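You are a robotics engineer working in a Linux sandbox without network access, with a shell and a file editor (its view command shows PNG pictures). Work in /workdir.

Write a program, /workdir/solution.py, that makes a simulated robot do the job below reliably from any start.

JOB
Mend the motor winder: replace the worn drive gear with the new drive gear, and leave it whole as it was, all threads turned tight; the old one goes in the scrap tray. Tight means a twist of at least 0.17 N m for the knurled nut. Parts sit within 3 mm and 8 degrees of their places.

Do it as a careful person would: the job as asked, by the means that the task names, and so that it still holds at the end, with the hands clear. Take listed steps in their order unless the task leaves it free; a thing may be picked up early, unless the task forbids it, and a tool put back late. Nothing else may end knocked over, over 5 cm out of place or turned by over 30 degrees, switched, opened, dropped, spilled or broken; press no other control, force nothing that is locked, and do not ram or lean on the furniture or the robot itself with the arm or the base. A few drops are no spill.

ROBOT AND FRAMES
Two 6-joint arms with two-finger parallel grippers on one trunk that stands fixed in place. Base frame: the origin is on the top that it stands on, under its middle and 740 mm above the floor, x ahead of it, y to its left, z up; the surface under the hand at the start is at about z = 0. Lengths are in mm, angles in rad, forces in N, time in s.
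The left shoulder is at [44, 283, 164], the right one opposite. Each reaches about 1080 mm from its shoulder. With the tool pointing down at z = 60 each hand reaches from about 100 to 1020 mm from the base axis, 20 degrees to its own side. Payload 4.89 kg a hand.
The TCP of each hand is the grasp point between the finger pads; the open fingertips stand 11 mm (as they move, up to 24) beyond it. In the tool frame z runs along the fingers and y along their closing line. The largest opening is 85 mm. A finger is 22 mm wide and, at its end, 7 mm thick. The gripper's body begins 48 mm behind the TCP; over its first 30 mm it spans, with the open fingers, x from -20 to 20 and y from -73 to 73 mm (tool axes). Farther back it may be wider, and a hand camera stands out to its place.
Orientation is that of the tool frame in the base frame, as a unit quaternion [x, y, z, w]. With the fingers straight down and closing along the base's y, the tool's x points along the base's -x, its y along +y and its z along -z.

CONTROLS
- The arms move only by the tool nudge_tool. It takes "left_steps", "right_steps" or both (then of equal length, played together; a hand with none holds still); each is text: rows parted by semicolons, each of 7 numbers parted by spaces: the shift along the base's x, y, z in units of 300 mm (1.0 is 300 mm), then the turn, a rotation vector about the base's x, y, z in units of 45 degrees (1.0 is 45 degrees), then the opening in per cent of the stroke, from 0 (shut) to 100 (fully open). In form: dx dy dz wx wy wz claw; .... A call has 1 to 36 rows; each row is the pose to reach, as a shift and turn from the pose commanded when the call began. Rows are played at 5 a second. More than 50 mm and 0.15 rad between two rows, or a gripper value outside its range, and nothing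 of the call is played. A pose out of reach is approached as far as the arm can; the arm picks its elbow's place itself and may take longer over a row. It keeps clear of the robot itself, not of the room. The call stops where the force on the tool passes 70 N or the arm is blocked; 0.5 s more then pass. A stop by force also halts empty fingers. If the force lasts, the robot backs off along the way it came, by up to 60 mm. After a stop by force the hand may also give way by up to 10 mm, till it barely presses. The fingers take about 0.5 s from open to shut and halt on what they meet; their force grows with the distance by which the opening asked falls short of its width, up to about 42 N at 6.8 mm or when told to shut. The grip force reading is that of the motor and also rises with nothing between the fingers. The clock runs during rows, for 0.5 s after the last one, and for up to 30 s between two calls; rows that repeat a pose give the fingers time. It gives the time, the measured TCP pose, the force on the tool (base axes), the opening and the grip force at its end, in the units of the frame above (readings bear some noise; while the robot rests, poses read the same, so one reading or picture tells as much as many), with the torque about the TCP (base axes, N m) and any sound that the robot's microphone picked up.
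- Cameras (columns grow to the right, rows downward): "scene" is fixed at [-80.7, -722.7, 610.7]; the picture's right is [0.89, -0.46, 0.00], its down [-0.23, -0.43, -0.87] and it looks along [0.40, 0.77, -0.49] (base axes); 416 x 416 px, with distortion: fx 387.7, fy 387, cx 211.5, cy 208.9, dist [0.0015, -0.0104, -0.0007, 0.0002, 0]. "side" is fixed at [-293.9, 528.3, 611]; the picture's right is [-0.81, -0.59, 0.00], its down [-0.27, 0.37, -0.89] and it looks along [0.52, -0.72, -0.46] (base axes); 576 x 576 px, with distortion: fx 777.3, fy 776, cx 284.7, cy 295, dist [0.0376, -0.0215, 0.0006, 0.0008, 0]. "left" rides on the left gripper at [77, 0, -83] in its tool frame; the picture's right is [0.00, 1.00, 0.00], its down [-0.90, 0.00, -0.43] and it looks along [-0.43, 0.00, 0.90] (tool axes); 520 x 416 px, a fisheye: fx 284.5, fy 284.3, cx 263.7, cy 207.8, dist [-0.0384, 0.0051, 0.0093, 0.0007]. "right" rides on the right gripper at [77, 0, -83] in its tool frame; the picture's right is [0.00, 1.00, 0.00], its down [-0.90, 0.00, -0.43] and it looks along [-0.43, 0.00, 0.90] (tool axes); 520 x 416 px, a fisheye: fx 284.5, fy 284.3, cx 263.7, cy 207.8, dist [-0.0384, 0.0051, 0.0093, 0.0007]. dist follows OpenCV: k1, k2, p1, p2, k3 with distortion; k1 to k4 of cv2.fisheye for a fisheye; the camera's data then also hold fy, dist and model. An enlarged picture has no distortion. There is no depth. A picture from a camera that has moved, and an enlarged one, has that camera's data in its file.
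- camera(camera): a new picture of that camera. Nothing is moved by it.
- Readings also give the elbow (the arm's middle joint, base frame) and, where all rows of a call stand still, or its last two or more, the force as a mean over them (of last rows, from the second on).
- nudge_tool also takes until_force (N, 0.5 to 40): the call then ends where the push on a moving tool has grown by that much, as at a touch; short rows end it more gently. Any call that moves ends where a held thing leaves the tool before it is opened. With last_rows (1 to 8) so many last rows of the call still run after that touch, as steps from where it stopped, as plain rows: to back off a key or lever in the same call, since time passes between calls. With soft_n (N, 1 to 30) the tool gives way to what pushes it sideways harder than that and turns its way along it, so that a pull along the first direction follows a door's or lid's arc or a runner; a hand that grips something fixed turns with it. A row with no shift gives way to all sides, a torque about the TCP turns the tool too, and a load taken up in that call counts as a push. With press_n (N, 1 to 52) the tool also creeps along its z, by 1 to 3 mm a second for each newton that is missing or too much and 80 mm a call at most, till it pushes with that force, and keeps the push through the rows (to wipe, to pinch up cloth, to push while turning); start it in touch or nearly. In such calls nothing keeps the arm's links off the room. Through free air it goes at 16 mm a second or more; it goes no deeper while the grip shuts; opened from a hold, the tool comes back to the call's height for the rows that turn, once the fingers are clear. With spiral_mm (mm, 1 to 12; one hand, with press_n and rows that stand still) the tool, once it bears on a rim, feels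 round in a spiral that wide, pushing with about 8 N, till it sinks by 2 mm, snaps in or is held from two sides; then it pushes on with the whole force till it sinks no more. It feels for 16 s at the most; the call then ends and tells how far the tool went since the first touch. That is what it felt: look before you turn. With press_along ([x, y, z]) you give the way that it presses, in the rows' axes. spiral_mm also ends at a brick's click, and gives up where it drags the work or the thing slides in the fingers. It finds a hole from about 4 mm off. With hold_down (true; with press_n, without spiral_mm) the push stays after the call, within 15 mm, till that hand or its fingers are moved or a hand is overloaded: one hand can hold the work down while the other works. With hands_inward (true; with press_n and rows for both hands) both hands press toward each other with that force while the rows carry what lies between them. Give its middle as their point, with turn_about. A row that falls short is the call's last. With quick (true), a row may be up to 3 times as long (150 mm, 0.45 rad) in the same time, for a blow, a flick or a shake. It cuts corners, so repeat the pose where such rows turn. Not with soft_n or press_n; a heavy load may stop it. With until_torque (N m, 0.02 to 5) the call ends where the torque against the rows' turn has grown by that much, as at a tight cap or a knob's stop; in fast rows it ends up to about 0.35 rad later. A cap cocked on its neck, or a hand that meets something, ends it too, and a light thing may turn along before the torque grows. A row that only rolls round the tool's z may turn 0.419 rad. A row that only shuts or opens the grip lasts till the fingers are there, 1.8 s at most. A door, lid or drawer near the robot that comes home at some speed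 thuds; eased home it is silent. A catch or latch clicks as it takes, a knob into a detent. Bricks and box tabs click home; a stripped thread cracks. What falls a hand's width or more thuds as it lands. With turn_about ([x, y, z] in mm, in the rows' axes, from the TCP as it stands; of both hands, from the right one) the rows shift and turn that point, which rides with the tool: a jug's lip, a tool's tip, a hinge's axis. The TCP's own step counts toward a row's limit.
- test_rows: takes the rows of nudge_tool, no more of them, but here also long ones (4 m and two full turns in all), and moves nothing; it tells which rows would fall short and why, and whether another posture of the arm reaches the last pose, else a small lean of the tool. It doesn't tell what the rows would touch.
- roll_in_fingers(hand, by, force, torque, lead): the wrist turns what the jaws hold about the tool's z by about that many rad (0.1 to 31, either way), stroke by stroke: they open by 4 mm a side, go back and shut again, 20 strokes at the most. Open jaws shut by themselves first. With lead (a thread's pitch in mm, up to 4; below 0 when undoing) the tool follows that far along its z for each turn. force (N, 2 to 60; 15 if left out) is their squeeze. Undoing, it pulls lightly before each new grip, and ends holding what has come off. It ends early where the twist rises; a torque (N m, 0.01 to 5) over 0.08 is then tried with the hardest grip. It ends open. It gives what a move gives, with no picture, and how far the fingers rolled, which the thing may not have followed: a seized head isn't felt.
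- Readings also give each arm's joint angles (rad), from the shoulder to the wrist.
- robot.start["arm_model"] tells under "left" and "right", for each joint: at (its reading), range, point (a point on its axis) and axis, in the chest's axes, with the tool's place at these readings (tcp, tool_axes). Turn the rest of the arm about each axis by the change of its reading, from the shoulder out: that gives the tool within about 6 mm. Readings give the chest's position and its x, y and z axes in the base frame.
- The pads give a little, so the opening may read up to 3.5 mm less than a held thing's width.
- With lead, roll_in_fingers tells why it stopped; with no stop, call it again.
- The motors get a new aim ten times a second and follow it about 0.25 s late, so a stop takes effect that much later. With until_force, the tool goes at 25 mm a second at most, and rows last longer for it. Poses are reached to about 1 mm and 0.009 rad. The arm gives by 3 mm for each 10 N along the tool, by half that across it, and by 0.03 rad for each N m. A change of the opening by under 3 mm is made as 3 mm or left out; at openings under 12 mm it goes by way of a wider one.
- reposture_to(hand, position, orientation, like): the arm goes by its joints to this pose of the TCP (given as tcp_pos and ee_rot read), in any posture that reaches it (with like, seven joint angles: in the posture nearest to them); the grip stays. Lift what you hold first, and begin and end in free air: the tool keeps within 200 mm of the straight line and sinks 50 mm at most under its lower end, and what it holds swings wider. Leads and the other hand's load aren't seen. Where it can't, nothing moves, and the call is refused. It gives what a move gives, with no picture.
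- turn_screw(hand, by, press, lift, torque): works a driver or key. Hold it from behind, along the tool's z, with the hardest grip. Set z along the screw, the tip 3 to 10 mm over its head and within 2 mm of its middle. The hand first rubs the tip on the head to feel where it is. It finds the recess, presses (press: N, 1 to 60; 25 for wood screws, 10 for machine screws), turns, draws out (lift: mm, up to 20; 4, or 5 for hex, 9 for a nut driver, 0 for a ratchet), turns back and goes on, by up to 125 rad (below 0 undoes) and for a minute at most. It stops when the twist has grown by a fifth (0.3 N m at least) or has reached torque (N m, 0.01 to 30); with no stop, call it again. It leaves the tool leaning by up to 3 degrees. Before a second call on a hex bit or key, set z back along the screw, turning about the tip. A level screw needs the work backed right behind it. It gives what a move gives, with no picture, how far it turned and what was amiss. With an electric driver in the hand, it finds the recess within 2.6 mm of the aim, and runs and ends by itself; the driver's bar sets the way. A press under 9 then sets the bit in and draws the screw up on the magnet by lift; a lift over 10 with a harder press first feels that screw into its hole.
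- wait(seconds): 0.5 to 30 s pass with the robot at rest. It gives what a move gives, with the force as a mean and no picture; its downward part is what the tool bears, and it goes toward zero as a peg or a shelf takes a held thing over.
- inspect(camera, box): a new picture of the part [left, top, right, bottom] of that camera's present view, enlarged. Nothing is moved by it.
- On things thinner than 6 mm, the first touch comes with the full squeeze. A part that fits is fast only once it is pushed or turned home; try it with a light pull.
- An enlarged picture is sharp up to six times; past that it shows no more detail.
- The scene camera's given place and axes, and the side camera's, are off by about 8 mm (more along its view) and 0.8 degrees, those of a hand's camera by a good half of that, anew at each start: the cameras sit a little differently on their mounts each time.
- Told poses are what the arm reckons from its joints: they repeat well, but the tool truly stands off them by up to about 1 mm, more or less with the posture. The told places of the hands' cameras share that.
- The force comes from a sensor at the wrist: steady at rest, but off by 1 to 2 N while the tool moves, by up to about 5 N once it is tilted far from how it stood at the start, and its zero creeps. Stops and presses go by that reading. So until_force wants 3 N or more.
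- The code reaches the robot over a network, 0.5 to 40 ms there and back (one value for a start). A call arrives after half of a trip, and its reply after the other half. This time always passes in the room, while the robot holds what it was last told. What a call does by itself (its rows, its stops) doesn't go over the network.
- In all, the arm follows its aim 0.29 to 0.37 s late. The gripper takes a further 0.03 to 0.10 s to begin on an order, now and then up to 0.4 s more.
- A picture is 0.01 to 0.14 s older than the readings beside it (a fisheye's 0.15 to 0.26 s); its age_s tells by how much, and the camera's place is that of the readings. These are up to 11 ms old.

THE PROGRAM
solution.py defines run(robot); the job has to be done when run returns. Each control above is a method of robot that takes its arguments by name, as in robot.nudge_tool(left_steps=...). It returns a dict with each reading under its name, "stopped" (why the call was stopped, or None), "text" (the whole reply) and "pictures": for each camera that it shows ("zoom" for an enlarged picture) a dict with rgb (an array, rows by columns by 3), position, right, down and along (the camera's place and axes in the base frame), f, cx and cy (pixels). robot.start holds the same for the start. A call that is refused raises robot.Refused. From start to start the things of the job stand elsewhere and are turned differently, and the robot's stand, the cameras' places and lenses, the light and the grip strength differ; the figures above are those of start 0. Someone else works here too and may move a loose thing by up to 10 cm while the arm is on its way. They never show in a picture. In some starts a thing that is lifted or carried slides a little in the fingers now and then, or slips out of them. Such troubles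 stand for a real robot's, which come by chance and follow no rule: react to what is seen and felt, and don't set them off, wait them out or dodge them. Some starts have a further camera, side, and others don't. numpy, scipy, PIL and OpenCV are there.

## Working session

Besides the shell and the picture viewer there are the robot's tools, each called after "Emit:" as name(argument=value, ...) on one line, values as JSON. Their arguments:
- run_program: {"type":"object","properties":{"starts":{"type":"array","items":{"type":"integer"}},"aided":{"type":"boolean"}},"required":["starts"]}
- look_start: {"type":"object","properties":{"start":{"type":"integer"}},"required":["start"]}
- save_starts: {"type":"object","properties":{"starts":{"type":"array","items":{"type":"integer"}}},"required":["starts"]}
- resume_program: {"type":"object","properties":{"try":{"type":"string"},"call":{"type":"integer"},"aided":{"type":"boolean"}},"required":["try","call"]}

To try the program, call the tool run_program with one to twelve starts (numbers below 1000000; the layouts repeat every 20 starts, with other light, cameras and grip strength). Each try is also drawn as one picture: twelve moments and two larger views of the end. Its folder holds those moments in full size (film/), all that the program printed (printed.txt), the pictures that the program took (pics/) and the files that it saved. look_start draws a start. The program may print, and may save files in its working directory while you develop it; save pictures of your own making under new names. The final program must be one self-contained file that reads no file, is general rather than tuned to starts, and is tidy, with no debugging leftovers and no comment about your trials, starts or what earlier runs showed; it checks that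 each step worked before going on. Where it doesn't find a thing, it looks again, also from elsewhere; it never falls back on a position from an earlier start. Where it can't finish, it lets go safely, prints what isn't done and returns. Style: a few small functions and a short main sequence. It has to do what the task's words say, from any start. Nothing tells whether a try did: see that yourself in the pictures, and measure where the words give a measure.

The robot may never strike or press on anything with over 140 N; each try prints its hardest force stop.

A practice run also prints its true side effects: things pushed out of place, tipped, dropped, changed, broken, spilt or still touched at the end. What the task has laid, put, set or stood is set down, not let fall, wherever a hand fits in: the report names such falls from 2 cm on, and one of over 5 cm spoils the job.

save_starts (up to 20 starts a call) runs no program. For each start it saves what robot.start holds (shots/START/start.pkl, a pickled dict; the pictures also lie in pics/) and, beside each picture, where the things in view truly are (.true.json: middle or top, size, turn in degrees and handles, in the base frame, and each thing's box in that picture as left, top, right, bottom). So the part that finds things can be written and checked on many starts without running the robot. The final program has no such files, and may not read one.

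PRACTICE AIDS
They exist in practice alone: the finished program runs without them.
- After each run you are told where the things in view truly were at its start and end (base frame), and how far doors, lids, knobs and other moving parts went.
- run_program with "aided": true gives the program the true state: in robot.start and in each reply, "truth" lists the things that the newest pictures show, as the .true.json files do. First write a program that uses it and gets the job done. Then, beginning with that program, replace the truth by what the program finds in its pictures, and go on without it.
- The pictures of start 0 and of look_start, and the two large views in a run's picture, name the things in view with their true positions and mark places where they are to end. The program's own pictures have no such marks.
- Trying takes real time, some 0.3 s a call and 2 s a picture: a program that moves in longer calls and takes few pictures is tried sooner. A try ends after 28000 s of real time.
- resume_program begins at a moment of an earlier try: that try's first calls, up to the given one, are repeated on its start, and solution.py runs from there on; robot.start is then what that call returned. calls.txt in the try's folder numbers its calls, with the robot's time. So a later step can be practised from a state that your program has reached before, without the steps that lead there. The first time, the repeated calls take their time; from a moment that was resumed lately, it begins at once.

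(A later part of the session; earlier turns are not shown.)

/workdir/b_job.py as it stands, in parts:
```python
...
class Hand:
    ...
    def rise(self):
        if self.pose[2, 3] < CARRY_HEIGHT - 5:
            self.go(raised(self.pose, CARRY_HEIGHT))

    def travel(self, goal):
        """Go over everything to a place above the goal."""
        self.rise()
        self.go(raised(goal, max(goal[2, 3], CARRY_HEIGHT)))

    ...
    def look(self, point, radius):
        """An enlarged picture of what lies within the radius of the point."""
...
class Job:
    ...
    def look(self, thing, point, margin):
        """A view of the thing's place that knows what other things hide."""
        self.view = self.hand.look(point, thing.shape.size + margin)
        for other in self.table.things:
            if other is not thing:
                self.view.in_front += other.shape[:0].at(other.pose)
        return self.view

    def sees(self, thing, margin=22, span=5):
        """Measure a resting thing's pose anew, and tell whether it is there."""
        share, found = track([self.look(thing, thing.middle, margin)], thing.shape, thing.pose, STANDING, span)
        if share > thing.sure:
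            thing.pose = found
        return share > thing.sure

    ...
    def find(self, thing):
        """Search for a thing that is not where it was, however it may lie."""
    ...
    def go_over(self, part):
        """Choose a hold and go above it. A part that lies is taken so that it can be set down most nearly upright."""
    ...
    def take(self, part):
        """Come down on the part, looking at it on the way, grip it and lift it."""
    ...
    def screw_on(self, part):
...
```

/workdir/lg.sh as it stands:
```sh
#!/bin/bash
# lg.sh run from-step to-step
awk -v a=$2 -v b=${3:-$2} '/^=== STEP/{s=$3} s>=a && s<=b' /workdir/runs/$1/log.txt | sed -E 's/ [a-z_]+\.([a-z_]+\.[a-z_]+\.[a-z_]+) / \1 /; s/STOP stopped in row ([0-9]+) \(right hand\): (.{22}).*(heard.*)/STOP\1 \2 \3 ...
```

```bash
cd /workdir && cat > ev.sh <<'E'
#!/bin/bash
# ev.sh run [from to] : condensed log of events
W=${W:-175} ./lg.sh $1 ${2:-0} ${3:-12} | grep -vE "TEST every|find.travel.go|find.look.look|survey|regrip|unscrew|tighten|screw_on.roll|go_over.travel|take.travel|let_go|sees.look|rise.go" | sed -E 's/ from guess.*in hand/ ih/; s/ F \[/ F[/; s/\{.force.: [0-9]+\}//; s/the force on the tool//'
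E
chmod +x ev.sh; ./ev.sh 020_start123 1 11 | awk '/STEP/{hdr=$0; show=0} /DROP|FIND/{if(!show)print hdr; show=1} show' | cut -c1-140
```

```text
=== STEP 8 fit right nut after call 287 cpu 44
    DROP after row 2 of 3
    FIND right nut last 332.2 -96.6 123.4 y67.6 t(-0.1 -0.3)
    FOUND right nut [471.8 -78.5   6.5] tilt 0 cpu 178
397 go_over.choose.reaches TEST right hand would fall short: row 7,8 (row 7: joint 6 at its end (1 is at the shoulder); s
398 go_over.choose.reaches TEST right hand would fall short: row 7,8 (row 7: joint 6 at its end (1 is at the shoulder); s
399 go_over.choose.reaches TEST right hand would fall short: row 7,8 (row 7: joint 6 at its end (1 is at the shoulder); s
400 go_over.choose.reaches TEST right hand would fall short: row 7,8 (row 7: joint 6 at its end (1 is at the shoulder); s
    CHOSE of 80 465.7 -78.2 26.5 y177.8 t(-0.0 30.0) w 24.25 room -47.8 lean 30
    FIT NUT 0.43 471.8 -78.5 -0.0 y13.0 t(0.0 -0.0)  ih 49.3 0.3 -145.6 y193.1 t(7.2 29.3)
405 go_over.choose.reaches TEST right hand would fall short: row 7,8 (row 7: joint 6 at its end (1 is at the shoulder); s
406 go_over.choose.reaches TEST right hand would fall short: row 7,8 (row 7: joint 6 at its end (1 is at the shoulder); s
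407 go_over.choose.reaches TEST right hand would fall short: row 7,8 (row 7: joint 6 at its end (1 is at the shoulder); s
408 go_over.choose.reaches TEST right hand would fall short: row 7,8 (row 7: joint 6 at its end (1 is at the shoulder); s
    CHOSE of 80 465.7 -78.3 26.5 y178.0 t(-0.0 30.0) w 24.25 room -47.7 lean 30
411 take.feel t710 440.4 -77.5 69.8 y178.0 t(-0.2 30.0) F[0.6,0.1,1.1] Tz -0.02 op 38.1   
412 take.feel t713 455.3 -77.7 46.0 y178.0 t(-0.2 30.0) F[0.3,-0.1,1.3] Tz -0.02 op 38.1   
    FIT NUT 0.74 471.3 -78.4 -0.0 y12.9 t(0.0 -0.0)  ih 9.0 0.2 -47.8 y193.1 t(7.1 29.3)
415 take.feel t715 458.3 -78.5 38.9 y178.0 t(-0.2 30.0) F[0.5,0.1,1.1] Tz -0.04 op 38.1   
416 take.feel t716 465.1 -78.0 26.5 y177.4 t(0.3 29.3) F[0.5,0.1,1.3] Tz -0.03 op 38.1   
417 shut_on.shut.open t717 465.1 -77.9 26.8 y177.4 t(0.1 29.4) F[0.7,0.7,2.4] Tz 0.0 op 23.7   
418 take.feel t719 465.0 -78.2 40.9 y177.4 t(0.3 29.3) F[0.8,0.0,0.3] Tz -0.05 op 23.7   
421 set_down.travel.go t723 391.6 -60.3 150.3 y180.0 t(-0.4 29.5) F[0.7,-0.4,0.7] Tz -0.02 op 23.7   
422 park.set_down.feel t729 392.7 -59.4 26.7 y179.9 t(0.1 29.4) F[0.8,0.3,2.0] Tz -0.04 op 23.7  STOP30  
423 park.set_down.open t730 392.7 -59.5 26.6 y179.9 t(0.1 29.4) F[0.7,0.0,1.2] Tz -0.03 op 36.3   
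    FIT NUT 0.57 398.6 -59.8 0.0 y10.2 t(-0.0 -0.0)  ih 58.1 0.0 -140.1 y189.0 t(5.0 29.1)
429 go_over.choose.reaches TEST right hand would fall short: row 7,8 (row 7: joint 6 at its end (1 is at the shoulder); s
    CHOSE of 80 398.6 -59.8 27.1 y25.2 t(-0.0 -0.0) w 24.25 room 8.2 lean 0
    FIT NUT 0.87 398.1 -59.5 0.0 y10.3 t(-0.0 -0.0)  ih -2.4 1.3 -150.0 y-14.9 t(0.1 0.6)
    CHOSE of 80 398.1 -59.5 27.1 y-4.7 t(-0.0 -0.0) w 24.25 room 20.9 lean 0
436 take.feel t747 397.8 -59.7 77.4 y-4.8 t(0.1 0.0) F[-0.5,-0.3,0.7] Tz 0.03 op 39.3   
437 take.feel t749 398.1 -59.9 49.1 y-4.2 t(0.1 0.5) F[-0.6,-0.1,0.6] Tz 0.01 op 39.3   
    FIT NUT 0.78 398.2 -59.4 0.0 y10.1 t(-0.0 -0.0)  ih 0.4 0.4 -49.2 y14.4 t(-0.2 -0.4)
440 take.feel t751 398.7 -58.8 41.2 y-4.8 t(0.0 0.0) F[-0.5,-0.6,0.9] Tz 0.01 op 39.3   
441 take.feel t753 398.2 -59.5 27.0 y-5.3 t(-0.0 0.1) F[-0.4,-0.5,0.9] Tz 0.01 op 39.3   
442 shut_on.shut.open t754 398.2 -59.5 26.9 y-5.3 t(-0.0 0.1) F[-0.5,-0.6,0.9] Tz 0.01 op 24.0   
443 take.feel t755 398.0 -59.4 41.7 y-5.3 t(-0.0 0.1) F[-0.6,-0.2,0.0] Tz 0.0 op 24.0   
445 put_on.travel.go t759 253.8 -62.5 149.8 y-75.1 t(-0.1 0.3) F[-0.2,-0.5,0.4] Tz 0.0 op 24.0   
447 put_on.sits_well.look PIC knurled n [295,192,7] y7.0 t0 f0.0; knurled n [253,-62,129] y-90.0 t1 f123.0
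    FIT NUT 0.87 254.0 -62.3 123.3 y-60.5 t(0.7 -0.1)  ih -0.1 0.2 -26.4 y14.5 t(0.7 -0.4)
448 screw_on.put_on.feel t763 252.7 -61.7 113.1 y-74.6 t(-0.6 0.1) F[-0.3,-0.3,0.3] Tz 0.01 op 24.0   
449 screw_on.put_on.feel t764 252.9 -61.9 103.7 y-74.6 t(-0.6 0.1) F[-1.1,-0.7,2.0] Tz 0.03 op 23.1  STOP4  
450 screw_on.put_on.open t765 252.9 -61.9 103.6 y-74.6 t(-0.6 0.1) F[-0.1,-0.4,0.9] Tz 0.02 op 33.9   
453 shut_on.shut.open t770 253.3 -61.9 104.6 y194.9 t(-0.2 -0.1) F[-0.5,1.5,0.7] Tz 0.02 op 23.1   
458 shut_on.shut.open t781 252.7 -61.8 102.8 y195.1 t(-0.3 0.0) F[-0.6,0.7,1.4] Tz -0.01 op 24.9   
463 shut_on.shut.open t790 252.7 -61.8 102.1 y194.9 t(-0.3 -0.2) F[-0.9,3.0,0.4] Tz 0.0 op 24.9   
468 shut_on.shut.open t800 252.9 -61.8 101.4 y194.9 t(-0.3 0.0) F[-0.7,1.0,1.3] Tz -0.01 op 23.1   
473 shut_on.shut.open t810 253.4 -61.6 100.2 y194.7 t(-0.2 -0.3) F[-1.7,-0.3,0.9] Tz 0.0 op 24.9   
478 shut_on.shut.open t820 252.6 -61.8 100.1 y195.1 t(-0.2 0.1) F[-1.8,4.3,0.2] Tz 0.02 op 24.9   
483 shut_on.shut.open t830 253.1 -61.7 99.1 y194.8 t(-0.3 0.2) F[0.1,-1.5,0.9] Tz -0.01 op 23.1   
488 shut_on.shut.open t841 253.0 -61.8 98.0 y195.2 t(-0.1 0.0) F[-0.9,-0.5,0.7] Tz -0.01 op 24.9   
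492 fit.screw_on.open t846 252.8 -62.0 97.8 y120.3 t(-0.1 -0.1) F[-0.9,-0.7,0.4] Tz 0.02 op 33.9   
    FIT NUT 0.81 252.6 -61.6 71.0 y-5.4 t(-0.0 -0.0)  ih 0.4 -0.1 -79.0 y-125.7 t(-0.1 0.2)
=== STEP 9 fit left nut after call 496 cpu 182
    DROP after row 3 of 3
    FIND left nut last 297.0 192.9 123.3 y67.5 t(-0.2 0.2)
    FOUND left nut [320.9 175.7  10.7] tilt 90 cpu 196
528 go_over.choose.reaches TEST right hand would fall short: row 3 (row 3: the arm would meet the other arm; short by 44.0
529 go_over.choose.reaches TEST right hand would fall short: row 7,8,9 (row 7: joint 6 at its end (1 is at the shoulder)
    CHOSE of 16 315.4 175.1 31.0 y143.2 t(-10.1 29.7) w 24.25 room 20.9 lean 60
    FIT NUT 0.71 326.1 171.8 10.7 y143.8 t(-11.0 89.3)  ih 37.8 14.9 -138.5 y-3.7 t(-2.3 60.2)
    CHOSE of 16 312.4 182.2 28.0 y143.9 t(1.0 39.8) w 24.25 room 25.0 lean 50
536 take.feel t908 287.0 201.6 81.8 y143.3 t(1.0 39.8) F[-0.2,0.7,-0.2] Tz 0.0 op 38.1   right hand out of reach,approached as far as the ar
537 take.feel t908 287.0 201.6 81.8 y143.3 t(1.0 39.8) F[-0.2,0.4,-0.3] Tz 0.01 op 38.1   right hand out of reach,approached as far as the a
    FIT NUT 0.69 325.8 171.3 10.7 y143.4 t(-15.4 88.8)  ih 8.0 -0.0 -86.1 y-13.6 t(-14.8 47.6)
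540 take.feel t910 287.0 201.6 81.8 y143.3 t(1.0 39.8) F[-0.2,0.9,-0.2] Tz -0.01 op 38.1   right hand out of reach,approached as far as the 
541 take.feel t911 287.0 201.6 81.8 y143.3 t(1.0 39.8) F[-0.5,0.2,-0.2] Tz 0.05 op 38.1   right hand out of reach,approached as far as the a
542 shut_on.shut.open t912 287.0 201.6 81.8 y143.3 t(1.0 39.8) F[-0.6,0.5,-0.3] Tz 0.03 op 0.0   
    FIND left nut last 325.8 171.3 10.7 y143.4 t(-15.4 88.8)
    FOUND left nut [320.9 175.5  10.9] tilt 90 cpu 210
556 go_over.choose.reaches TEST right hand would fall short: row 7,8,9 (row 7: joint 6 at its end (1 is at the shoulder)
557 go_over.choose.reaches TEST right hand would fall short: row 7,8,9 (row 7: joint 6 at its end (1 is at the shoulder)
    CHOSE of 16 315.7 175.8 30.0 y143.3 t(-8.4 20.1) w 24.25 room 17.7 lean 70
    FIT NUT 0.68 326.1 171.4 10.9 y143.7 t(-29.4 86.6)  ih 21.7 11.4 -140.1 y-11.9 t(-23.7 66.4)
    CHOSE of 16 316.1 181.7 29.3 y-36.4 t(-7.2 -30.1) w 24.25 room 24.0 lean 60
564 take.feel t956 299.5 201.7 72.5 y-38.4 t(-6.8 -30.4) F[-0.8,0.1,-0.2] Tz 0.09 op 38.1   
565 take.feel t958 309.2 189.6 48.0 y-37.9 t(-6.7 -29.9) F[-0.7,0.6,-0.3] Tz 0.05 op 38.1   
    FIT NUT 0.40 327.6 170.2 10.9 y143.7 t(-18.4 88.8)  ih 4.3 0.5 -45.6 y165.2 t(-24.5 55.3)
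568 take.feel t960 316.9 191.7 39.2 y-42.0 t(-19.7 -30.4) F[-1.1,0.6,-1.2] Tz 0.15 op 38.1   
569 take.feel t962 319.4 186.8 32.2 y-42.7 t(-19.2 -30.6) F[-0.8,-0.7,1.1] Tz 0.15 op 37.5  STOP4  
    FIND left nut last 327.6 170.2 10.9 y143.7 t(-18.4 88.8)
    FOUND left nut [321.  175.2  12.3] tilt 90 cpu 222
582 go_over.choose.reaches TEST right hand would fall short: row 7,8,9 (row 7: joint 6 at its end (1 is at the shoulder)
    CHOSE of 32 321.3 184.0 33.4 y142.6 t(18.2 29.7) w 24.25 room 21.7 lean 60
    FIT NUT 0.66 326.0 171.3 12.3 y143.5 t(-14.0 89.2)  ih 37.1 -23.8 -137.0 y-14.6 t(-30.3 53.3)
    CHOSE of 16 313.8 179.3 30.2 y143.5 t(-2.8 20.0) w 24.25 room 24.2 lean 70
589 take.feel t997 298.8 188.1 76.3 y144.2 t(-2.4 19.7) F[0.0,-0.1,0.5] Tz 0.01 op 38.1   
590 take.feel t1000 307.2 183.1 50.7 y144.2 t(-3.1 20.1) F[-0.1,0.3,0.8] Tz -0.01 op 38.1   
    FIT NUT 0.76 325.5 171.7 12.3 y143.6 t(-22.9 87.9)  ih -7.0 0.7 -43.6 y-10.1 t(-21.1 66.8)
593 take.feel t1002 305.1 177.2 42.8 y145.8 t(-13.6 19.7) F[0.6,-0.5,0.7] Tz 0.01 op 38.1   
594 take.feel t1004 311.2 176.2 30.2 y146.1 t(-13.5 20.4) F[-0.4,-1.2,3.9] Tz 0.0 op 38.1   
595 shut_on.shut.open t1005 311.0 176.2 29.8 y146.1 t(-13.6 20.4) F[0.0,-0.3,2.7] Tz -0.01 op 24.3   
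596 take.feel t1006 311.7 176.0 44.8 y148.4 t(-13.1 20.5) F[0.4,-0.4,0.0] Tz -0.01 op 24.3   
599 set_down.travel.go t1014 296.3 204.7 151.0 y-0.1 t(0.0 -30.3) F[0.8,-0.6,0.4] Tz 0.01 op 24.3   
600 park.set_down.feel t1020 296.3 204.1 28.1 y-0.0 t(-0.5 -29.5) F[0.6,-0.3,0.5] Tz -0.01 op 24.3  STOP30  
601 park.set_down.open t1021 296.4 204.1 28.1 y-0.0 t(-0.5 -29.5) F[-0.1,-0.2,0.5] Tz -0.02 op 36.0   
    FIT NUT 0.74 299.9 204.0 0.0 y-16.5 t(0.0 -0.0)  ih -60.4 0.6 -138.8 y-14.5 t(-7.7 28.8)
    CHOSE of 80 299.9 204.0 27.1 y88.5 t(-0.0 0.0) w 24.25 room 16.4 lean 0
    FIT NUT 0.78 299.4 203.7 0.0 y-17.3 t(0.0 -0.0)  ih 1.2 2.4 -150.4 y-105.8 t(0.2 0.6)
    CHOSE of 80 299.4 203.7 27.1 y87.7 t(-0.0 0.0) w 24.25 room 16.4 lean 0
613 take.feel t1036 299.6 203.9 77.1 y87.6 t(0.0 -0.2) F[-0.4,-0.7,0.6] Tz 0.0 op 38.7   
614 take.feel t1038 298.6 204.2 48.9 y88.1 t(0.0 0.0) F[-0.5,-0.7,0.7] Tz 0.01 op 38.7   
    FIT NUT 0.80 299.2 203.9 0.0 y-17.5 t(0.0 -0.0)  ih -0.2 -0.3 -49.0 y-105.6 t(-0.1 0.2)
617 take.feel t1040 299.4 203.7 41.2 y87.6 t(0.0 -0.2) F[-0.3,-0.7,0.8] Tz 0.02 op 38.7   
618 take.feel t1041 299.8 203.4 27.2 y87.6 t(0.1 0.4) F[-0.1,-0.5,0.8] Tz 0.01 op 38.7   
619 shut_on.shut.open t1042 298.6 203.9 27.0 y87.6 t(0.1 0.4) F[-0.2,-0.7,0.8] Tz 0.01 op 23.1   
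620 take.feel t1044 299.1 204.0 41.9 y87.6 t(0.1 0.4) F[-0.4,-0.6,-0.2] Tz -0.01 op 23.1   
622 put_on.travel.go t1050 254.2 82.3 150.4 y-75.0 t(0.4 0.3) F[-0.3,-0.1,0.0] Tz 0.0 op 22.8   
624 put_on.sits_well.look PIC knurled n [254,82,134] y82.0 t0 f127.0; knurled n [252,-62,77] y-125.0 t0 f71.0
    FIT NUT 0.79 254.6 81.9 127.6 y172.3 t(-0.2 0.2)  ih 0.6 0.1 -22.7 y-112.7 t(0.1 -0.0)
625 screw_on.put_on.feel t1054 252.4 82.3 109.6 y-67.4 t(0.1 0.1) F[-0.6,-0.5,0.7] Tz 0.01 op 22.8   
626 screw_on.put_on.feel t1055 252.6 82.5 100.2 y-67.4 t(0.1 0.1) F[-0.5,-0.4,1.3] Tz 0.03 op 22.8  STOP4  
627 screw_on.put_on.open t1056 252.6 82.6 100.1 y-67.4 t(0.1 0.1) F[-0.5,-0.3,0.9] Tz 0.02 op 33.9   
630 shut_on.shut.open t1061 252.9 82.1 104.4 y194.8 t(-0.3 -0.2) F[-1.9,2.6,0.2] Tz 0.01 op 24.0   
635 shut_on.shut.open t1071 252.8 82.3 103.0 y195.1 t(0.1 0.1) F[-0.4,-0.9,0.6] Tz 0.0 op 24.9   
640 shut_on.shut.open t1081 252.7 82.2 102.4 y194.8 t(-0.1 0.1) F[-0.6,-0.1,0.4] Tz 0.0 op 24.3   
645 shut_on.shut.open t1091 253.7 82.2 101.4 y195.3 t(-0.5 0.1) F[-0.7,1.1,0.9] Tz 0.01 op 23.1   
650 shut_on.shut.open t1101 252.4 82.1 100.3 y195.1 t(-0.3 0.2) F[-0.9,1.0,0.7] Tz 0.01 op 24.9   
655 shut_on.shut.open t1111 253.5 82.4 100.0 y195.1 t(0.1 0.2) F[-1.4,2.0,1.3] Tz -0.01 op 24.9   
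660 shut_on.shut.open t1122 253.0 82.1 98.8 y195.1 t(-0.4 -0.1) F[-0.3,-0.7,0.4] Tz -0.01 op 23.1   
665 shut_on.shut.open t1133 253.0 82.2 98.5 y194.8 t(-0.5 -0.2) F[-1.2,1.9,0.7] Tz -0.01 op 24.9   
669 fit.screw_on.open t1137 252.9 81.9 98.3 y121.4 t(-0.4 -0.1) F[-0.7,-0.9,0.5] Tz 0.0 op 33.9   
    FIT NUT 0.80 252.8 82.5 71.0 y-4.3 t(-0.0 -0.0)  ih 0.6 0.2 -78.7 y-125.6 t(-0.3 0.4)
=== STEP 10 fit crank after call 673 cpu 226
    DROP after row 3 of 3
    FIND crank last 360.6 -155.1 125.0 y0.0 t(-0.1 0.3)
    FOUND crank [ 368.2 -167.9   16. ] tilt 0 cpu 257
    CHOSE of 16 362.9 -168.6 24.7 y7.2 t(-0.0 -0.0) w 19.4 room 23.2 lean 0
    FIT CRANK 0.86 372.9 -166.9 -0.0 y7.2 t(-0.0 -0.0)  ih 9.9 1.0 -149.9 y0.2 t(0.2 0.1)
    CHOSE of 16 362.9 -168.1 24.7 y7.2 t(-0.0 -0.0) w 19.4 room 23.2 lean 0
708 take.feel t1216 363.5 -168.4 75.0 y7.3 t(0.3 -0.3) F[-0.7,-0.2,0.7] Tz 0.0 op 33.9   
709 take.feel t1218 362.9 -168.1 47.0 y7.5 t(0.5 0.3) F[-0.3,-0.5,0.5] Tz 0.01 op 33.9   
    FIT CRANK 0.85 373.1 -167.1 -0.0 y7.1 t(-0.0 0.0)  ih 10.3 -0.7 -47.1 y-0.3 t(-0.4 -0.2)
712 take.feel t1220 362.7 -167.9 38.7 y6.9 t(-0.3 0.1) F[-0.7,-0.9,0.9] Tz 0.0 op 33.9   
713 take.feel t1221 363.7 -169.1 24.5 y7.3 t(0.2 -0.1) F[-0.3,-0.6,0.7] Tz 0.0 op 33.9   
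714 shut_on.shut.open t1222 363.7 -169.1 24.5 y7.3 t(0.2 -0.1) F[-0.7,-0.3,0.8] Tz -0.01 op 19.2   
715 take.feel t1224 363.4 -169.1 37.2 y7.3 t(0.2 -0.1) F[-0.5,-0.5,-0.8] Tz -0.02 op 19.2   
717 put_on.travel.go t1226 242.9 -12.7 150.2 y0.1 t(0.3 0.1) F[-0.3,-0.6,0.3] Tz -0.02 op 19.2   
719 put_on.sits_well.look PIC winder cr [250,-13,141] y180.0 t1 f125.0
    FIT CRANK 0.76 255.5 -12.8 125.2 y-0.1 t(-0.1 -0.9)  ih 12.4 0.0 -24.9 y-0.3 t(-0.3 -0.9)
720 fit.put_on.feel t1229 242.0 -11.6 127.6 y0.2 t(0.5 1.1) F[-0.6,-0.7,0.7] Tz -0.01 op 19.2   
721 fit.put_on.feel t1231 241.1 -11.2 113.0 y0.2 t(0.1 1.0) F[-0.7,-1.0,1.7] Tz 0.0 op 19.2  STOP5  
722 fit.put_on.open t1232 241.1 -11.2 113.0 y0.2 t(0.1 1.0) F[-0.4,-0.5,0.6] Tz 0.01 op 30.0   
    FIT CRANK 0.68 253.0 -11.5 88.0 y-0.1 t(0.0 0.0)  ih 12.5 -0.2 -61.4 y-0.3 t(-0.2 -0.9)
```

```bash
cd /workdir && grep -n -B6 -A6 -E "passe[sd]|70 N|force stop|blocked" runs/020_start123/log.txt | cut -c1-260 | head -60; grep -E "^53[67] " runs/020_start123/log.txt | cut -c150-500; grep -h "STOP" runs/020_start123/log.txt | sed -E 's/.*STOP//' | cut -c1-110 | sed -E 's/[0-9.]+/N/g' | sort | uniq -c
```

```text
42-36 bring.take.feel t63 243.3 -11.3 112.1 y-0.1 t(0.3 0.3) F [-0.4, 0.3, 0.0] Tz 0.01 op 33.9 {'until_force': 8}  
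43-37 take.shut_on.shut.open t64 243.3 -11.3 112.2 y-0.1 t(0.3 0.3) F [-0.4, 0.2, 0.9] Tz 0.01 op 19.2   
44-38 bring.take.feel t66 243.3 -11.3 125.2 y-0.1 t(0.2 0.3) F [-0.4, 0.3, -0.6] Tz -0.02 op 19.2 {'until_force': 12}  
45-39 bring.take.rise.go t67 243.0 -11.8 150.0 y-0.1 t(0.2 0.3) F [-0.2, 0.1, -0.5] Tz 0.0 op 19.2   
46-40 bring.park.reaches TEST every row is in reach
47-41 park.set_down.travel.go t70 343.7 -155.8 150.1 y-0.1 t(-0.1 0.3) F [-0.4, 0.4, 0.2] Tz 0.0 op 18.3   
48:42 bring.park.set_down.feel t76 344.5 -155.7 24.8 y-0.1 t(0.2 0.3) F [-0.3, 0.2, 0.3] Tz 0.02 op 18.3 {'until_force': 4} STOP stopped in row 30 (right hand): the force on the tool passed its limit at 70 N (the readin 
49-43 bring.park.set_down.open t77 344.7 -155.7 24.6 y-0.1 t(0.2 0.3) F [0.0, 0.2, -0.2] Tz 0.01 op 31.2   
50-44 park.set_down.let_go.go t78 344.5 -155.8 49.8 y-0.1 t(0.3 0.2) F [-0.2, 0.3, -0.1] Tz -0.01 op 31.2   
51-45 set_down.let_go.rise.go t80 344.6 -155.7 150.0 y-0.1 t(0.3 0.2) F [-0.3, 0.0, -0.3] Tz -0.01 op 31.2   
52-46 set_down.sees.look.look t80 344.7 -155.7 149.7 y-0.1 t(0.2 0.3) F [-0.3, 0.2, -0.6] Tz 0.0 op 31.2   
53-47 set_down.sees.look.look PIC winder cr [355, -155, 16] y-180.0 t0 f0.0
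54-    FIT CRANK 0.84 360.8 -155.3 -0.0 y0.1 t(-0.0 0.0)  from guess 6.8 1.1 -0.0 y0.0 t(-0.0 0.0)  in hand 16.6 -0.0 -149.6 y0.2 t(-0.2 -0.2)
ed as far as the arm can: row 17 (row 17: the arm would meet the other arm; short by 7.0 mm and 0.0 rad)
hed as far as the arm can: row 1 (row 1: the arm would meet the other arm; short by 4.0 mm and 0.0 rad)
      6  stopped in row N (right hand): the force on the tool changed by as much as was asked; the 
      6  stopped in row N (right hand): the force on the tool changed by as much as was asked; the  
      1  stopped in row N (right hand): the force on the tool passed its limit at N N (the readin 
      2  stopped in row N (right hand): the torque grew by the amount asked; the commanded pose is  
```

```bash
cd /workdir && for s in 125 126; do ./ev.sh 020_start$s 1 11 | awk '/STEP/{hdr=$0; show=0} /DROP|FIND/{if(!show)print hdr; show=1} show' | grep -E "STEP|DROP|FIND|FOUND|CHOSE|STOP|out of|shut.open|FIT" | grep -v "y19[45]" | cut -c1-130; done | head -110
```

```text
=== STEP 5 scrap worn gear after call 207 cpu 36
    DROP after row 2 of 5
    FIND worn gear last 143.5 71.2 108.3 y-0.2 t(-0.1 0.4)
    FOUND worn gear [75.6 24.9 21.4] tilt 0 cpu 71
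    CHOSE of 48 78.2 34.3 39.4 y74.8 t(-0.0 30.0) w 14 room -0.8 lean 30
    FIT GEAR 0.54 75.5 24.8 -0.0 y74.7 t(-0.0 -0.0)  ih 44.9 -0.1 -147.6 y0.1 t(-0.0 -30.1)
    CHOSE of 56 75.5 24.8 42.0 y175.9 t(0.0 0.0) w 14 room -6.7 lean 0
    FIT GEAR 0.61 75.2 24.5 -0.0 y86.0 t(-0.0 0.0)  ih 0.2 0.3 -64.0 y-90.0 t(-0.3 -0.3)
277 shut_on.shut.open t450 75.5 24.1 42.7 y176.0 t(0.0 0.0) F[-0.1,0.3,-1.2] Tz 0.02 op 13.9   
    CHOSE of 35 130.1 104.7 46.0 y90.0 t(0.0 0.0) w 14 room 18.8 lean 0
    FIT GEAR 0.56 130.2 105.6 107.0 y-0.0 t(0.0 -0.4)  ih 0.6 0.0 -43.1 y-90.1 t(-0.2 -0.3)
    FIT TRAY 0.76 129.9 104.7 -0.0 y63.4 t(-0.0 0.0)  ih -0.7 0.5 -150.1 y-26.7 t(-0.0 0.3)
287 scrap.set_down.feel t466 130.0 104.1 46.7 y90.1 t(-0.1 -0.2) F[-0.2,0.7,-0.5] Tz 0.03 op 13.9  STOP25  
    FIT GEAR 0.78 130.3 104.8 4.0 y0.0 t(-0.0 0.0)  ih 1.2 -0.8 -146.0 y-90.0 t(0.1 -0.2)
    FIT TRAY 0.70 130.0 104.6 -0.0 y63.3 t(-0.0 0.0)  ih 1.0 -0.4 -149.9 y-26.7 t(-0.2 -0.2)
=== STEP 9 fit left nut after call 414 cpu 80
    DROP after row 23 of 34
    FIND left nut last 224.3 39.9 122.6 y-54.7 t(0.3 -0.0)
    FOUND left nut [385.1  27.1  12.3] tilt 90 cpu 120
    CHOSE of 16 377.0 26.7 28.8 y176.6 t(-2.8 30.0) w 24.25 room -6.0 lean 120
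    FIT NUT 0.42 378.4 27.3 12.3 y-3.0 t(-0.7 90.0)  ih 45.7 3.5 -132.2 y181.8 t(-1.7 120.1)
    CHOSE of 32 386.7 32.1 30.7 y-3.0 t(-15.8 0.0) w 24.25 room -8.5 lean 90
    FIT NUT 0.41 378.4 27.5 12.3 y-2.9 t(-5.1 89.9)  ih -8.0 0.3 -41.1 y0.1 t(7.2 89.7)
476 shut_on.shut.open t755 387.2 34.0 30.4 y-2.8 t(-21.5 0.2) F[0.4,0.7,-0.6] Tz 0.03 op 24.8   
481 park.set_down.feel t767 343.4 215.1 30.5 y0.1 t(0.1 -30.0) F[-0.7,-0.4,0.5] Tz 0.12 op 24.8  STOP29  
    FIT NUT 0.78 339.7 215.7 0.0 y12.4 t(-0.0 -0.0)  ih -68.2 -0.2 -134.3 y10.8 t(5.8 29.5)
    CHOSE of 80 339.7 215.7 27.1 y27.4 t(-0.0 -0.0) w 24.25 room 29.0 lean 0
    FIT NUT 0.88 339.4 215.7 0.0 y12.0 t(-0.0 -0.0)  ih -0.2 1.2 -150.0 y-15.3 t(0.4 0.1)
    CHOSE of 80 339.4 215.7 27.1 y27.0 t(-0.0 -0.0) w 24.25 room 29.8 lean 0
    FIT NUT 0.78 339.1 215.5 0.0 y11.9 t(-0.0 -0.0)  ih -0.1 -0.8 -49.3 y-14.8 t(-0.2 0.2)
500 shut_on.shut.open t789 338.6 215.6 26.5 y27.3 t(-0.5 0.2) F[0.2,0.4,-0.7] Tz 0.02 op 24.0   
    FIT NUT 0.80 203.2 32.0 124.1 y-119.5 t(0.5 0.5)  ih 0.5 0.2 -26.1 y-14.7 t(0.8 0.2)
507 screw_on.put_on.feel t800 202.2 32.0 103.4 y-105.7 t(-0.8 0.2) F[-0.5,0.9,0.1] Tz 0.01 op 24.0  STOP4  
    FIT NUT 0.79 202.0 31.9 71.0 y-7.8 t(0.0 -0.0)  ih 0.4 0.1 -78.4 y-80.8 t(0.0 -0.3)
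=== STEP 10 fit crank after call 562 cpu 124
    DROP after row 2 of 21
    FIND crank last 250.8 -158.2 124.7 y121.2 t(0.1 -0.0)
    FOUND crank [ 281.6 -176.3    9.8] tilt 90 cpu 147
    CHOSE of 29 271.8 -172.0 21.1 y154.0 t(-2.9 -30.4) w 78.6 room 20.3 lean 60
    FIT CRANK 0.78 269.5 -165.3 10.1 y162.2 t(63.2 -76.8)  ih -44.4 0.5 -136.3 y-89.9 t(59.9 0.9)
    CHOSE of 29 272.0 -172.3 21.1 y154.0 t(-2.9 -30.4) w 78.6 room 20.5 lean 60
    FIT CRANK 0.69 269.4 -165.6 10.1 y162.3 t(63.2 -76.8)  ih -0.7 -4.7 -34.7 y-89.5 t(60.2 0.7)
604 shut_on.shut.open t962 272.3 -172.8 21.9 y153.8 t(-2.6 -30.4) F[-1.7,2.5,3.3] Tz 0.09 op 78.5   
609 park.set_down.feel t976 308.5 -228.0 17.0 y90.2 t(0.2 54.8) F[0.2,1.4,1.5] Tz 0.1 op 78.5  STOP32  
    FIT CRANK 0.46 313.9 -235.9 8.0 y3.4 t(-0.0 -0.0)  ih 99.9 -6.3 -105.2 y-84.1 t(54.5 -4.5)
    CHOSE of 16 304.0 -236.5 32.7 y3.4 t(-0.0 -0.0) w 19.4 room 19.7 lean 0
    FIT CRANK 0.43 311.2 -237.5 8.0 y3.3 t(-0.0 0.0)  ih 6.7 -1.1 -141.6 y-0.0 t(0.1 0.2)
    FIND crank last 313.9 -235.9 8.0 y3.4 t(-0.0 -0.0)
    FOUND crank [ 309.5 -237.6   16. ] tilt 0 cpu 170
    CHOSE of 16 304.2 -237.9 24.7 y3.4 t(0.0 0.0) w 19.4 room 13.0 lean 0
    FIT CRANK 0.86 314.3 -237.3 -0.0 y3.4 t(-0.0 0.0)  ih 8.4 0.2 -150.0 y-0.1 t(0.1 0.3)
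    CHOSE of 16 304.4 -237.9 24.7 y3.4 t(-0.0 0.0) w 19.4 room 12.9 lean 0
    FIT CRANK 0.84 314.2 -237.6 -0.0 y3.3 t(-0.0 0.0)  ih 8.9 -0.2 -47.6 y0.3 t(0.1 0.3)
642 shut_on.shut.open t1035 304.5 -238.7 25.1 y3.0 t(-0.3 -0.1) F[0.0,0.9,-0.5] Tz 0.02 op 19.2   
    FIT CRANK 0.71 201.9 -62.2 124.2 y0.1 t(0.1 0.1)  ih 9.8 0.1 -25.6 y0.2 t(0.2 0.3)
649 fit.put_on.feel t1044 192.3 -61.7 113.2 y-0.6 t(-0.2 -0.1) F[-0.8,0.4,-0.4] Tz 0.02 op 19.2  STOP5  
    FIT CRANK 0.68 201.9 -62.0 88.0 y-0.4 t(-0.0 0.0)  ih 10.0 0.8 -61.3 y0.2 t(0.1 0.2)
=== STEP 6 fit new gear after call 235 cpu 40
    DROP after row 1 of 2
    FIND new gear last 299.1 51.2 107.6 y33.7 t(0.0 -0.0)
    FOUND new gear [300.2  49.9  21.5] tilt 0 cpu 50
    CHOSE of 48 300.2 49.9 42.0 y67.6 t(0.0 0.0) w 14 room 15.9 lean 0
    FIT GEAR 0.76 300.0 49.6 0.0 y67.6 t(0.0 0.0)  ih -1.1 -0.7 -150.1 y-0.2 t(-0.4 0.3)
    CHOSE of 48 300.0 49.6 42.0 y78.9 t(0.0 0.0) w 14 room 12.2 lean 0
    FIT GEAR 0.81 299.9 49.4 0.0 y33.9 t(0.0 -0.0)  ih -0.6 0.4 -65.0 y-45.1 t(-0.2 0.2)
276 shut_on.shut.open t427 299.7 49.2 42.3 y78.9 t(-0.0 0.3) F[-0.3,-0.2,0.8] Tz 0.0 op 13.9   
    FIT GEAR 0.73 201.7 -61.2 107.4 y84.5 t(-0.3 0.1)  ih 1.0 0.0 -42.6 y-50.3 t(0.2 -0.3)
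283 fit.put_on.feel t438 202.5 -62.1 97.1 y140.3 t(-0.2 0.4) F[-0.4,1.0,1.1] Tz 0.01 op 13.9  STOP7  
    FIT GEAR 0.86 202.1 -61.6 55.0 y90.0 t(0.0 -0.0)  ih 1.3 -0.2 -95.4 y-50.3 t(0.4 -0.2)
=== STEP 7 fit cover after call 288 cpu 51
    DROP after row 3 of 3
    FIND cover last 202.1 -39.9 120.3 y-0.4 t(-0.2 -0.4)
    FOUND cover [344.1 -71.4   9.3] tilt 0 cpu 165
    CHOSE of 8 349.7 -52.2 31.2 y73.7 t(0.0 0.0) w 24.1 room -15.3 lean 0
    FIT COVER 0.87 344.2 -71.2 0.0 y-16.3 t(0.0 0.0)  ih -20.4 -0.0 -150.2 y-89.9 t(-0.3 -0.3)
    CHOSE of 8 349.8 -52.0 31.2 y73.7 t(0.0 -0.0) w 24.1 room -15.4 lean 0
    FIT COVER 0.84 344.2 -71.6 0.0 y-16.4 t(0.0 -0.0)  ih -20.6 0.2 -52.7 y-90.4 t(-0.4 0.2)
348 shut_on.shut.open t606 349.8 -52.7 30.9 y73.9 t(-0.1 0.2) F[-0.1,0.4,0.5] Tz 0.01 op 24.0   
    FIT COVER 0.77 202.9 -39.8 118.9 y-0.1 t(0.4 0.1)  ih -19.7 0.0 -31.0 y-90.2 t(0.5 -0.1)
355 fit.put_on.feel t616 202.1 -19.1 97.0 y90.2 t(0.2 0.5) F[-0.1,0.5,1.2] Tz 0.04 op 24.0  STOP7  
    FIT COVER 0.79 202.0 -39.0 66.0 y-0.0 t(0.0 0.0)  ih -18.8 -0.4 -84.3 y-90.2 t(0.5 -0.2)
=== STEP 8 fit right nut after call 360 cpu 166
    FIND right nut last 271.9 -143.6 0.0 y66.9 t(0.0 -0.0)
    FOUND right nut [ 298.8 -170.6   12.3] tilt 90 cpu 183
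    CHOSE of 32 301.6 -177.0 32.1 y167.0 t(-15.5 -29.8) w 24.25 room -7.0 lean 60
    FIT NUT 0.65 293.0 -169.6 12.3 y-13.1 t(-29.5 86.4)  ih -37.5 21.6 -136.8 y150.3 t(-42.9 43.6)
    CHOSE of 18 306.2 -175.1 30.7 y166.9 t(-7.2 -30.0) w 24.25 room -5.4 lean 60
    FIT NUT 0.62 293.8 -170.2 12.3 y-12.8 t(-29.5 86.4)  ih 2.2 0.6 -44.1 y155.1 t(-35.9 48.4)
387 take.feel t669 309.5 -177.1 36.7 y164.9 t(-6.0 -30.3) F[0.0,1.7,1.7] Tz 0.13 op 37.9  STOP4  
    FIND right nut last 293.8 -170.2 12.3 y-12.8 t(-29.5 86.4)
    FOUND right nut [ 298.6 -169.4   12.3] tilt 90 cpu 198
    CHOSE of 16 303.3 -170.6 31.1 y166.6 t(-0.0 -10.0) w 24.25 room -5.1 lean 80
    FIT NUT 0.38 292.5 -168.5 12.3 y-13.1 t(-5.1 89.9)  ih -4.1 -0.2 -139.3 y179.3 t(-5.2 79.8)
    CHOSE of 22 306.2 -163.3 32.9 y166.9 t(21.4 9.9) w 24.25 room 1.2 lean 100
    FIT NUT 0.63 292.5 -168.1 12.3 y-13.0 t(-7.3 89.8)  ih 15.7 -0.1 -41.8 y179.6 t(8.9 99.0)
412 shut_on.shut.open t715 305.8 -161.0 34.7 y164.9 t(24.3 10.3) F[-0.8,-0.5,5.5] Tz 0.0 op 23.5   
    DROP after row 2 of 3
    FIND right nut last 292.3 -167.3 126.9 y-17.5 t(-6.9 88.9)
    _say('    FIND',thing.name,'last',_p(thing.pose)); _find0(job,thing); _say('    FOUND',thing.name,thing.middle.round(1),'tilt 
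```

```bash
cd /workdir && ls runs/020_start123; sed -n 1,45p runs/020_start123/calls.txt | cut -c1-300 | tail -22; grep -l "passed its limit" runs/*/log.txt; grep -h "passed its limit" runs/*/log.txt runs/*/printed.txt runs/*/calls.txt | cut -c1-400 | head
```

```text
calls.txt
film
film.png
log.txt
pics
printed.txt
rec.pkl
solution.py
24 53.5 s nudge_tool
25 53.5 s test_rows
26 55.0 s nudge_tool
27 55.9 s nudge_tool
28 55.9 s inspect
29 56.1 s test_rows
30 57.0 s nudge_tool
31 57.8 s nudge_tool
32 59.9 s nudge_tool
33 60.8 s nudge_tool
34 60.8 s inspect
35 62.0 s nudge_tool
36 63.4 s nudge_tool
37 64.5 s nudge_tool
38 65.8 s nudge_tool
39 66.6 s nudge_tool
40 68.3 s test_rows
41 69.7 s nudge_tool
42 76.3 s nudge_tool
43 77.4 s nudge_tool
44 78.2 s nudge_tool
45 79.5 s nudge_tool
runs/007_start4/log.txt
runs/017_start50/log.txt
runs/017_start55/log.txt
runs/020_start123/log.txt
STOPPED stopped in row 2 (right hand): the force on the tool passed its limit at 70 N (the readings are from after the stop); the commanded pose is now the measured one
STOPPED stopped in row 4 (right hand): the force on the tool passed its limit at 96 N (the readings are from after the stop); the commanded pose is now the measured one
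STOPPED stopped in row 3 (right hand): the force on the tool passed its limit at 108 N (the readings are from after the stop); the commanded pose is now the measured one
STOPPED stopped in row 3 (right hand): the force on the tool passed its limit at 74 N (the readings are from after the stop); the commanded pose is now the measured one
238 fetch.grasp.go t344 199.4 76.6 67.7 y82.6 t(-0.2 -0.0) F [-3.4, -0.2, 3.4] Tz -0.02 op 44.0  STOP stopped in row 3 (right hand): the force on the tool passed its limit at 70 N (the reading 
73 grasp.shut_on.shut.open t110 124.1 -99.7 24.0 y14.0 t(0.0 0.2) F [-0.9, -0.4, 0.9] Tz 0.01 op 27.6  STOP stopped in row 1 (right hand): the force on the tool passed its limit at 70 N (the reading 
42 bring.park.set_down.feel t76 344.5 -155.7 24.8 y-0.1 t(0.2 0.3) F [-0.3, 0.2, 0.3] Tz 0.02 op 18.3 {'until_force': 4} STOP stopped in row 30 (right hand): the force on the tool passed its limit at 70 N (the readin 
```

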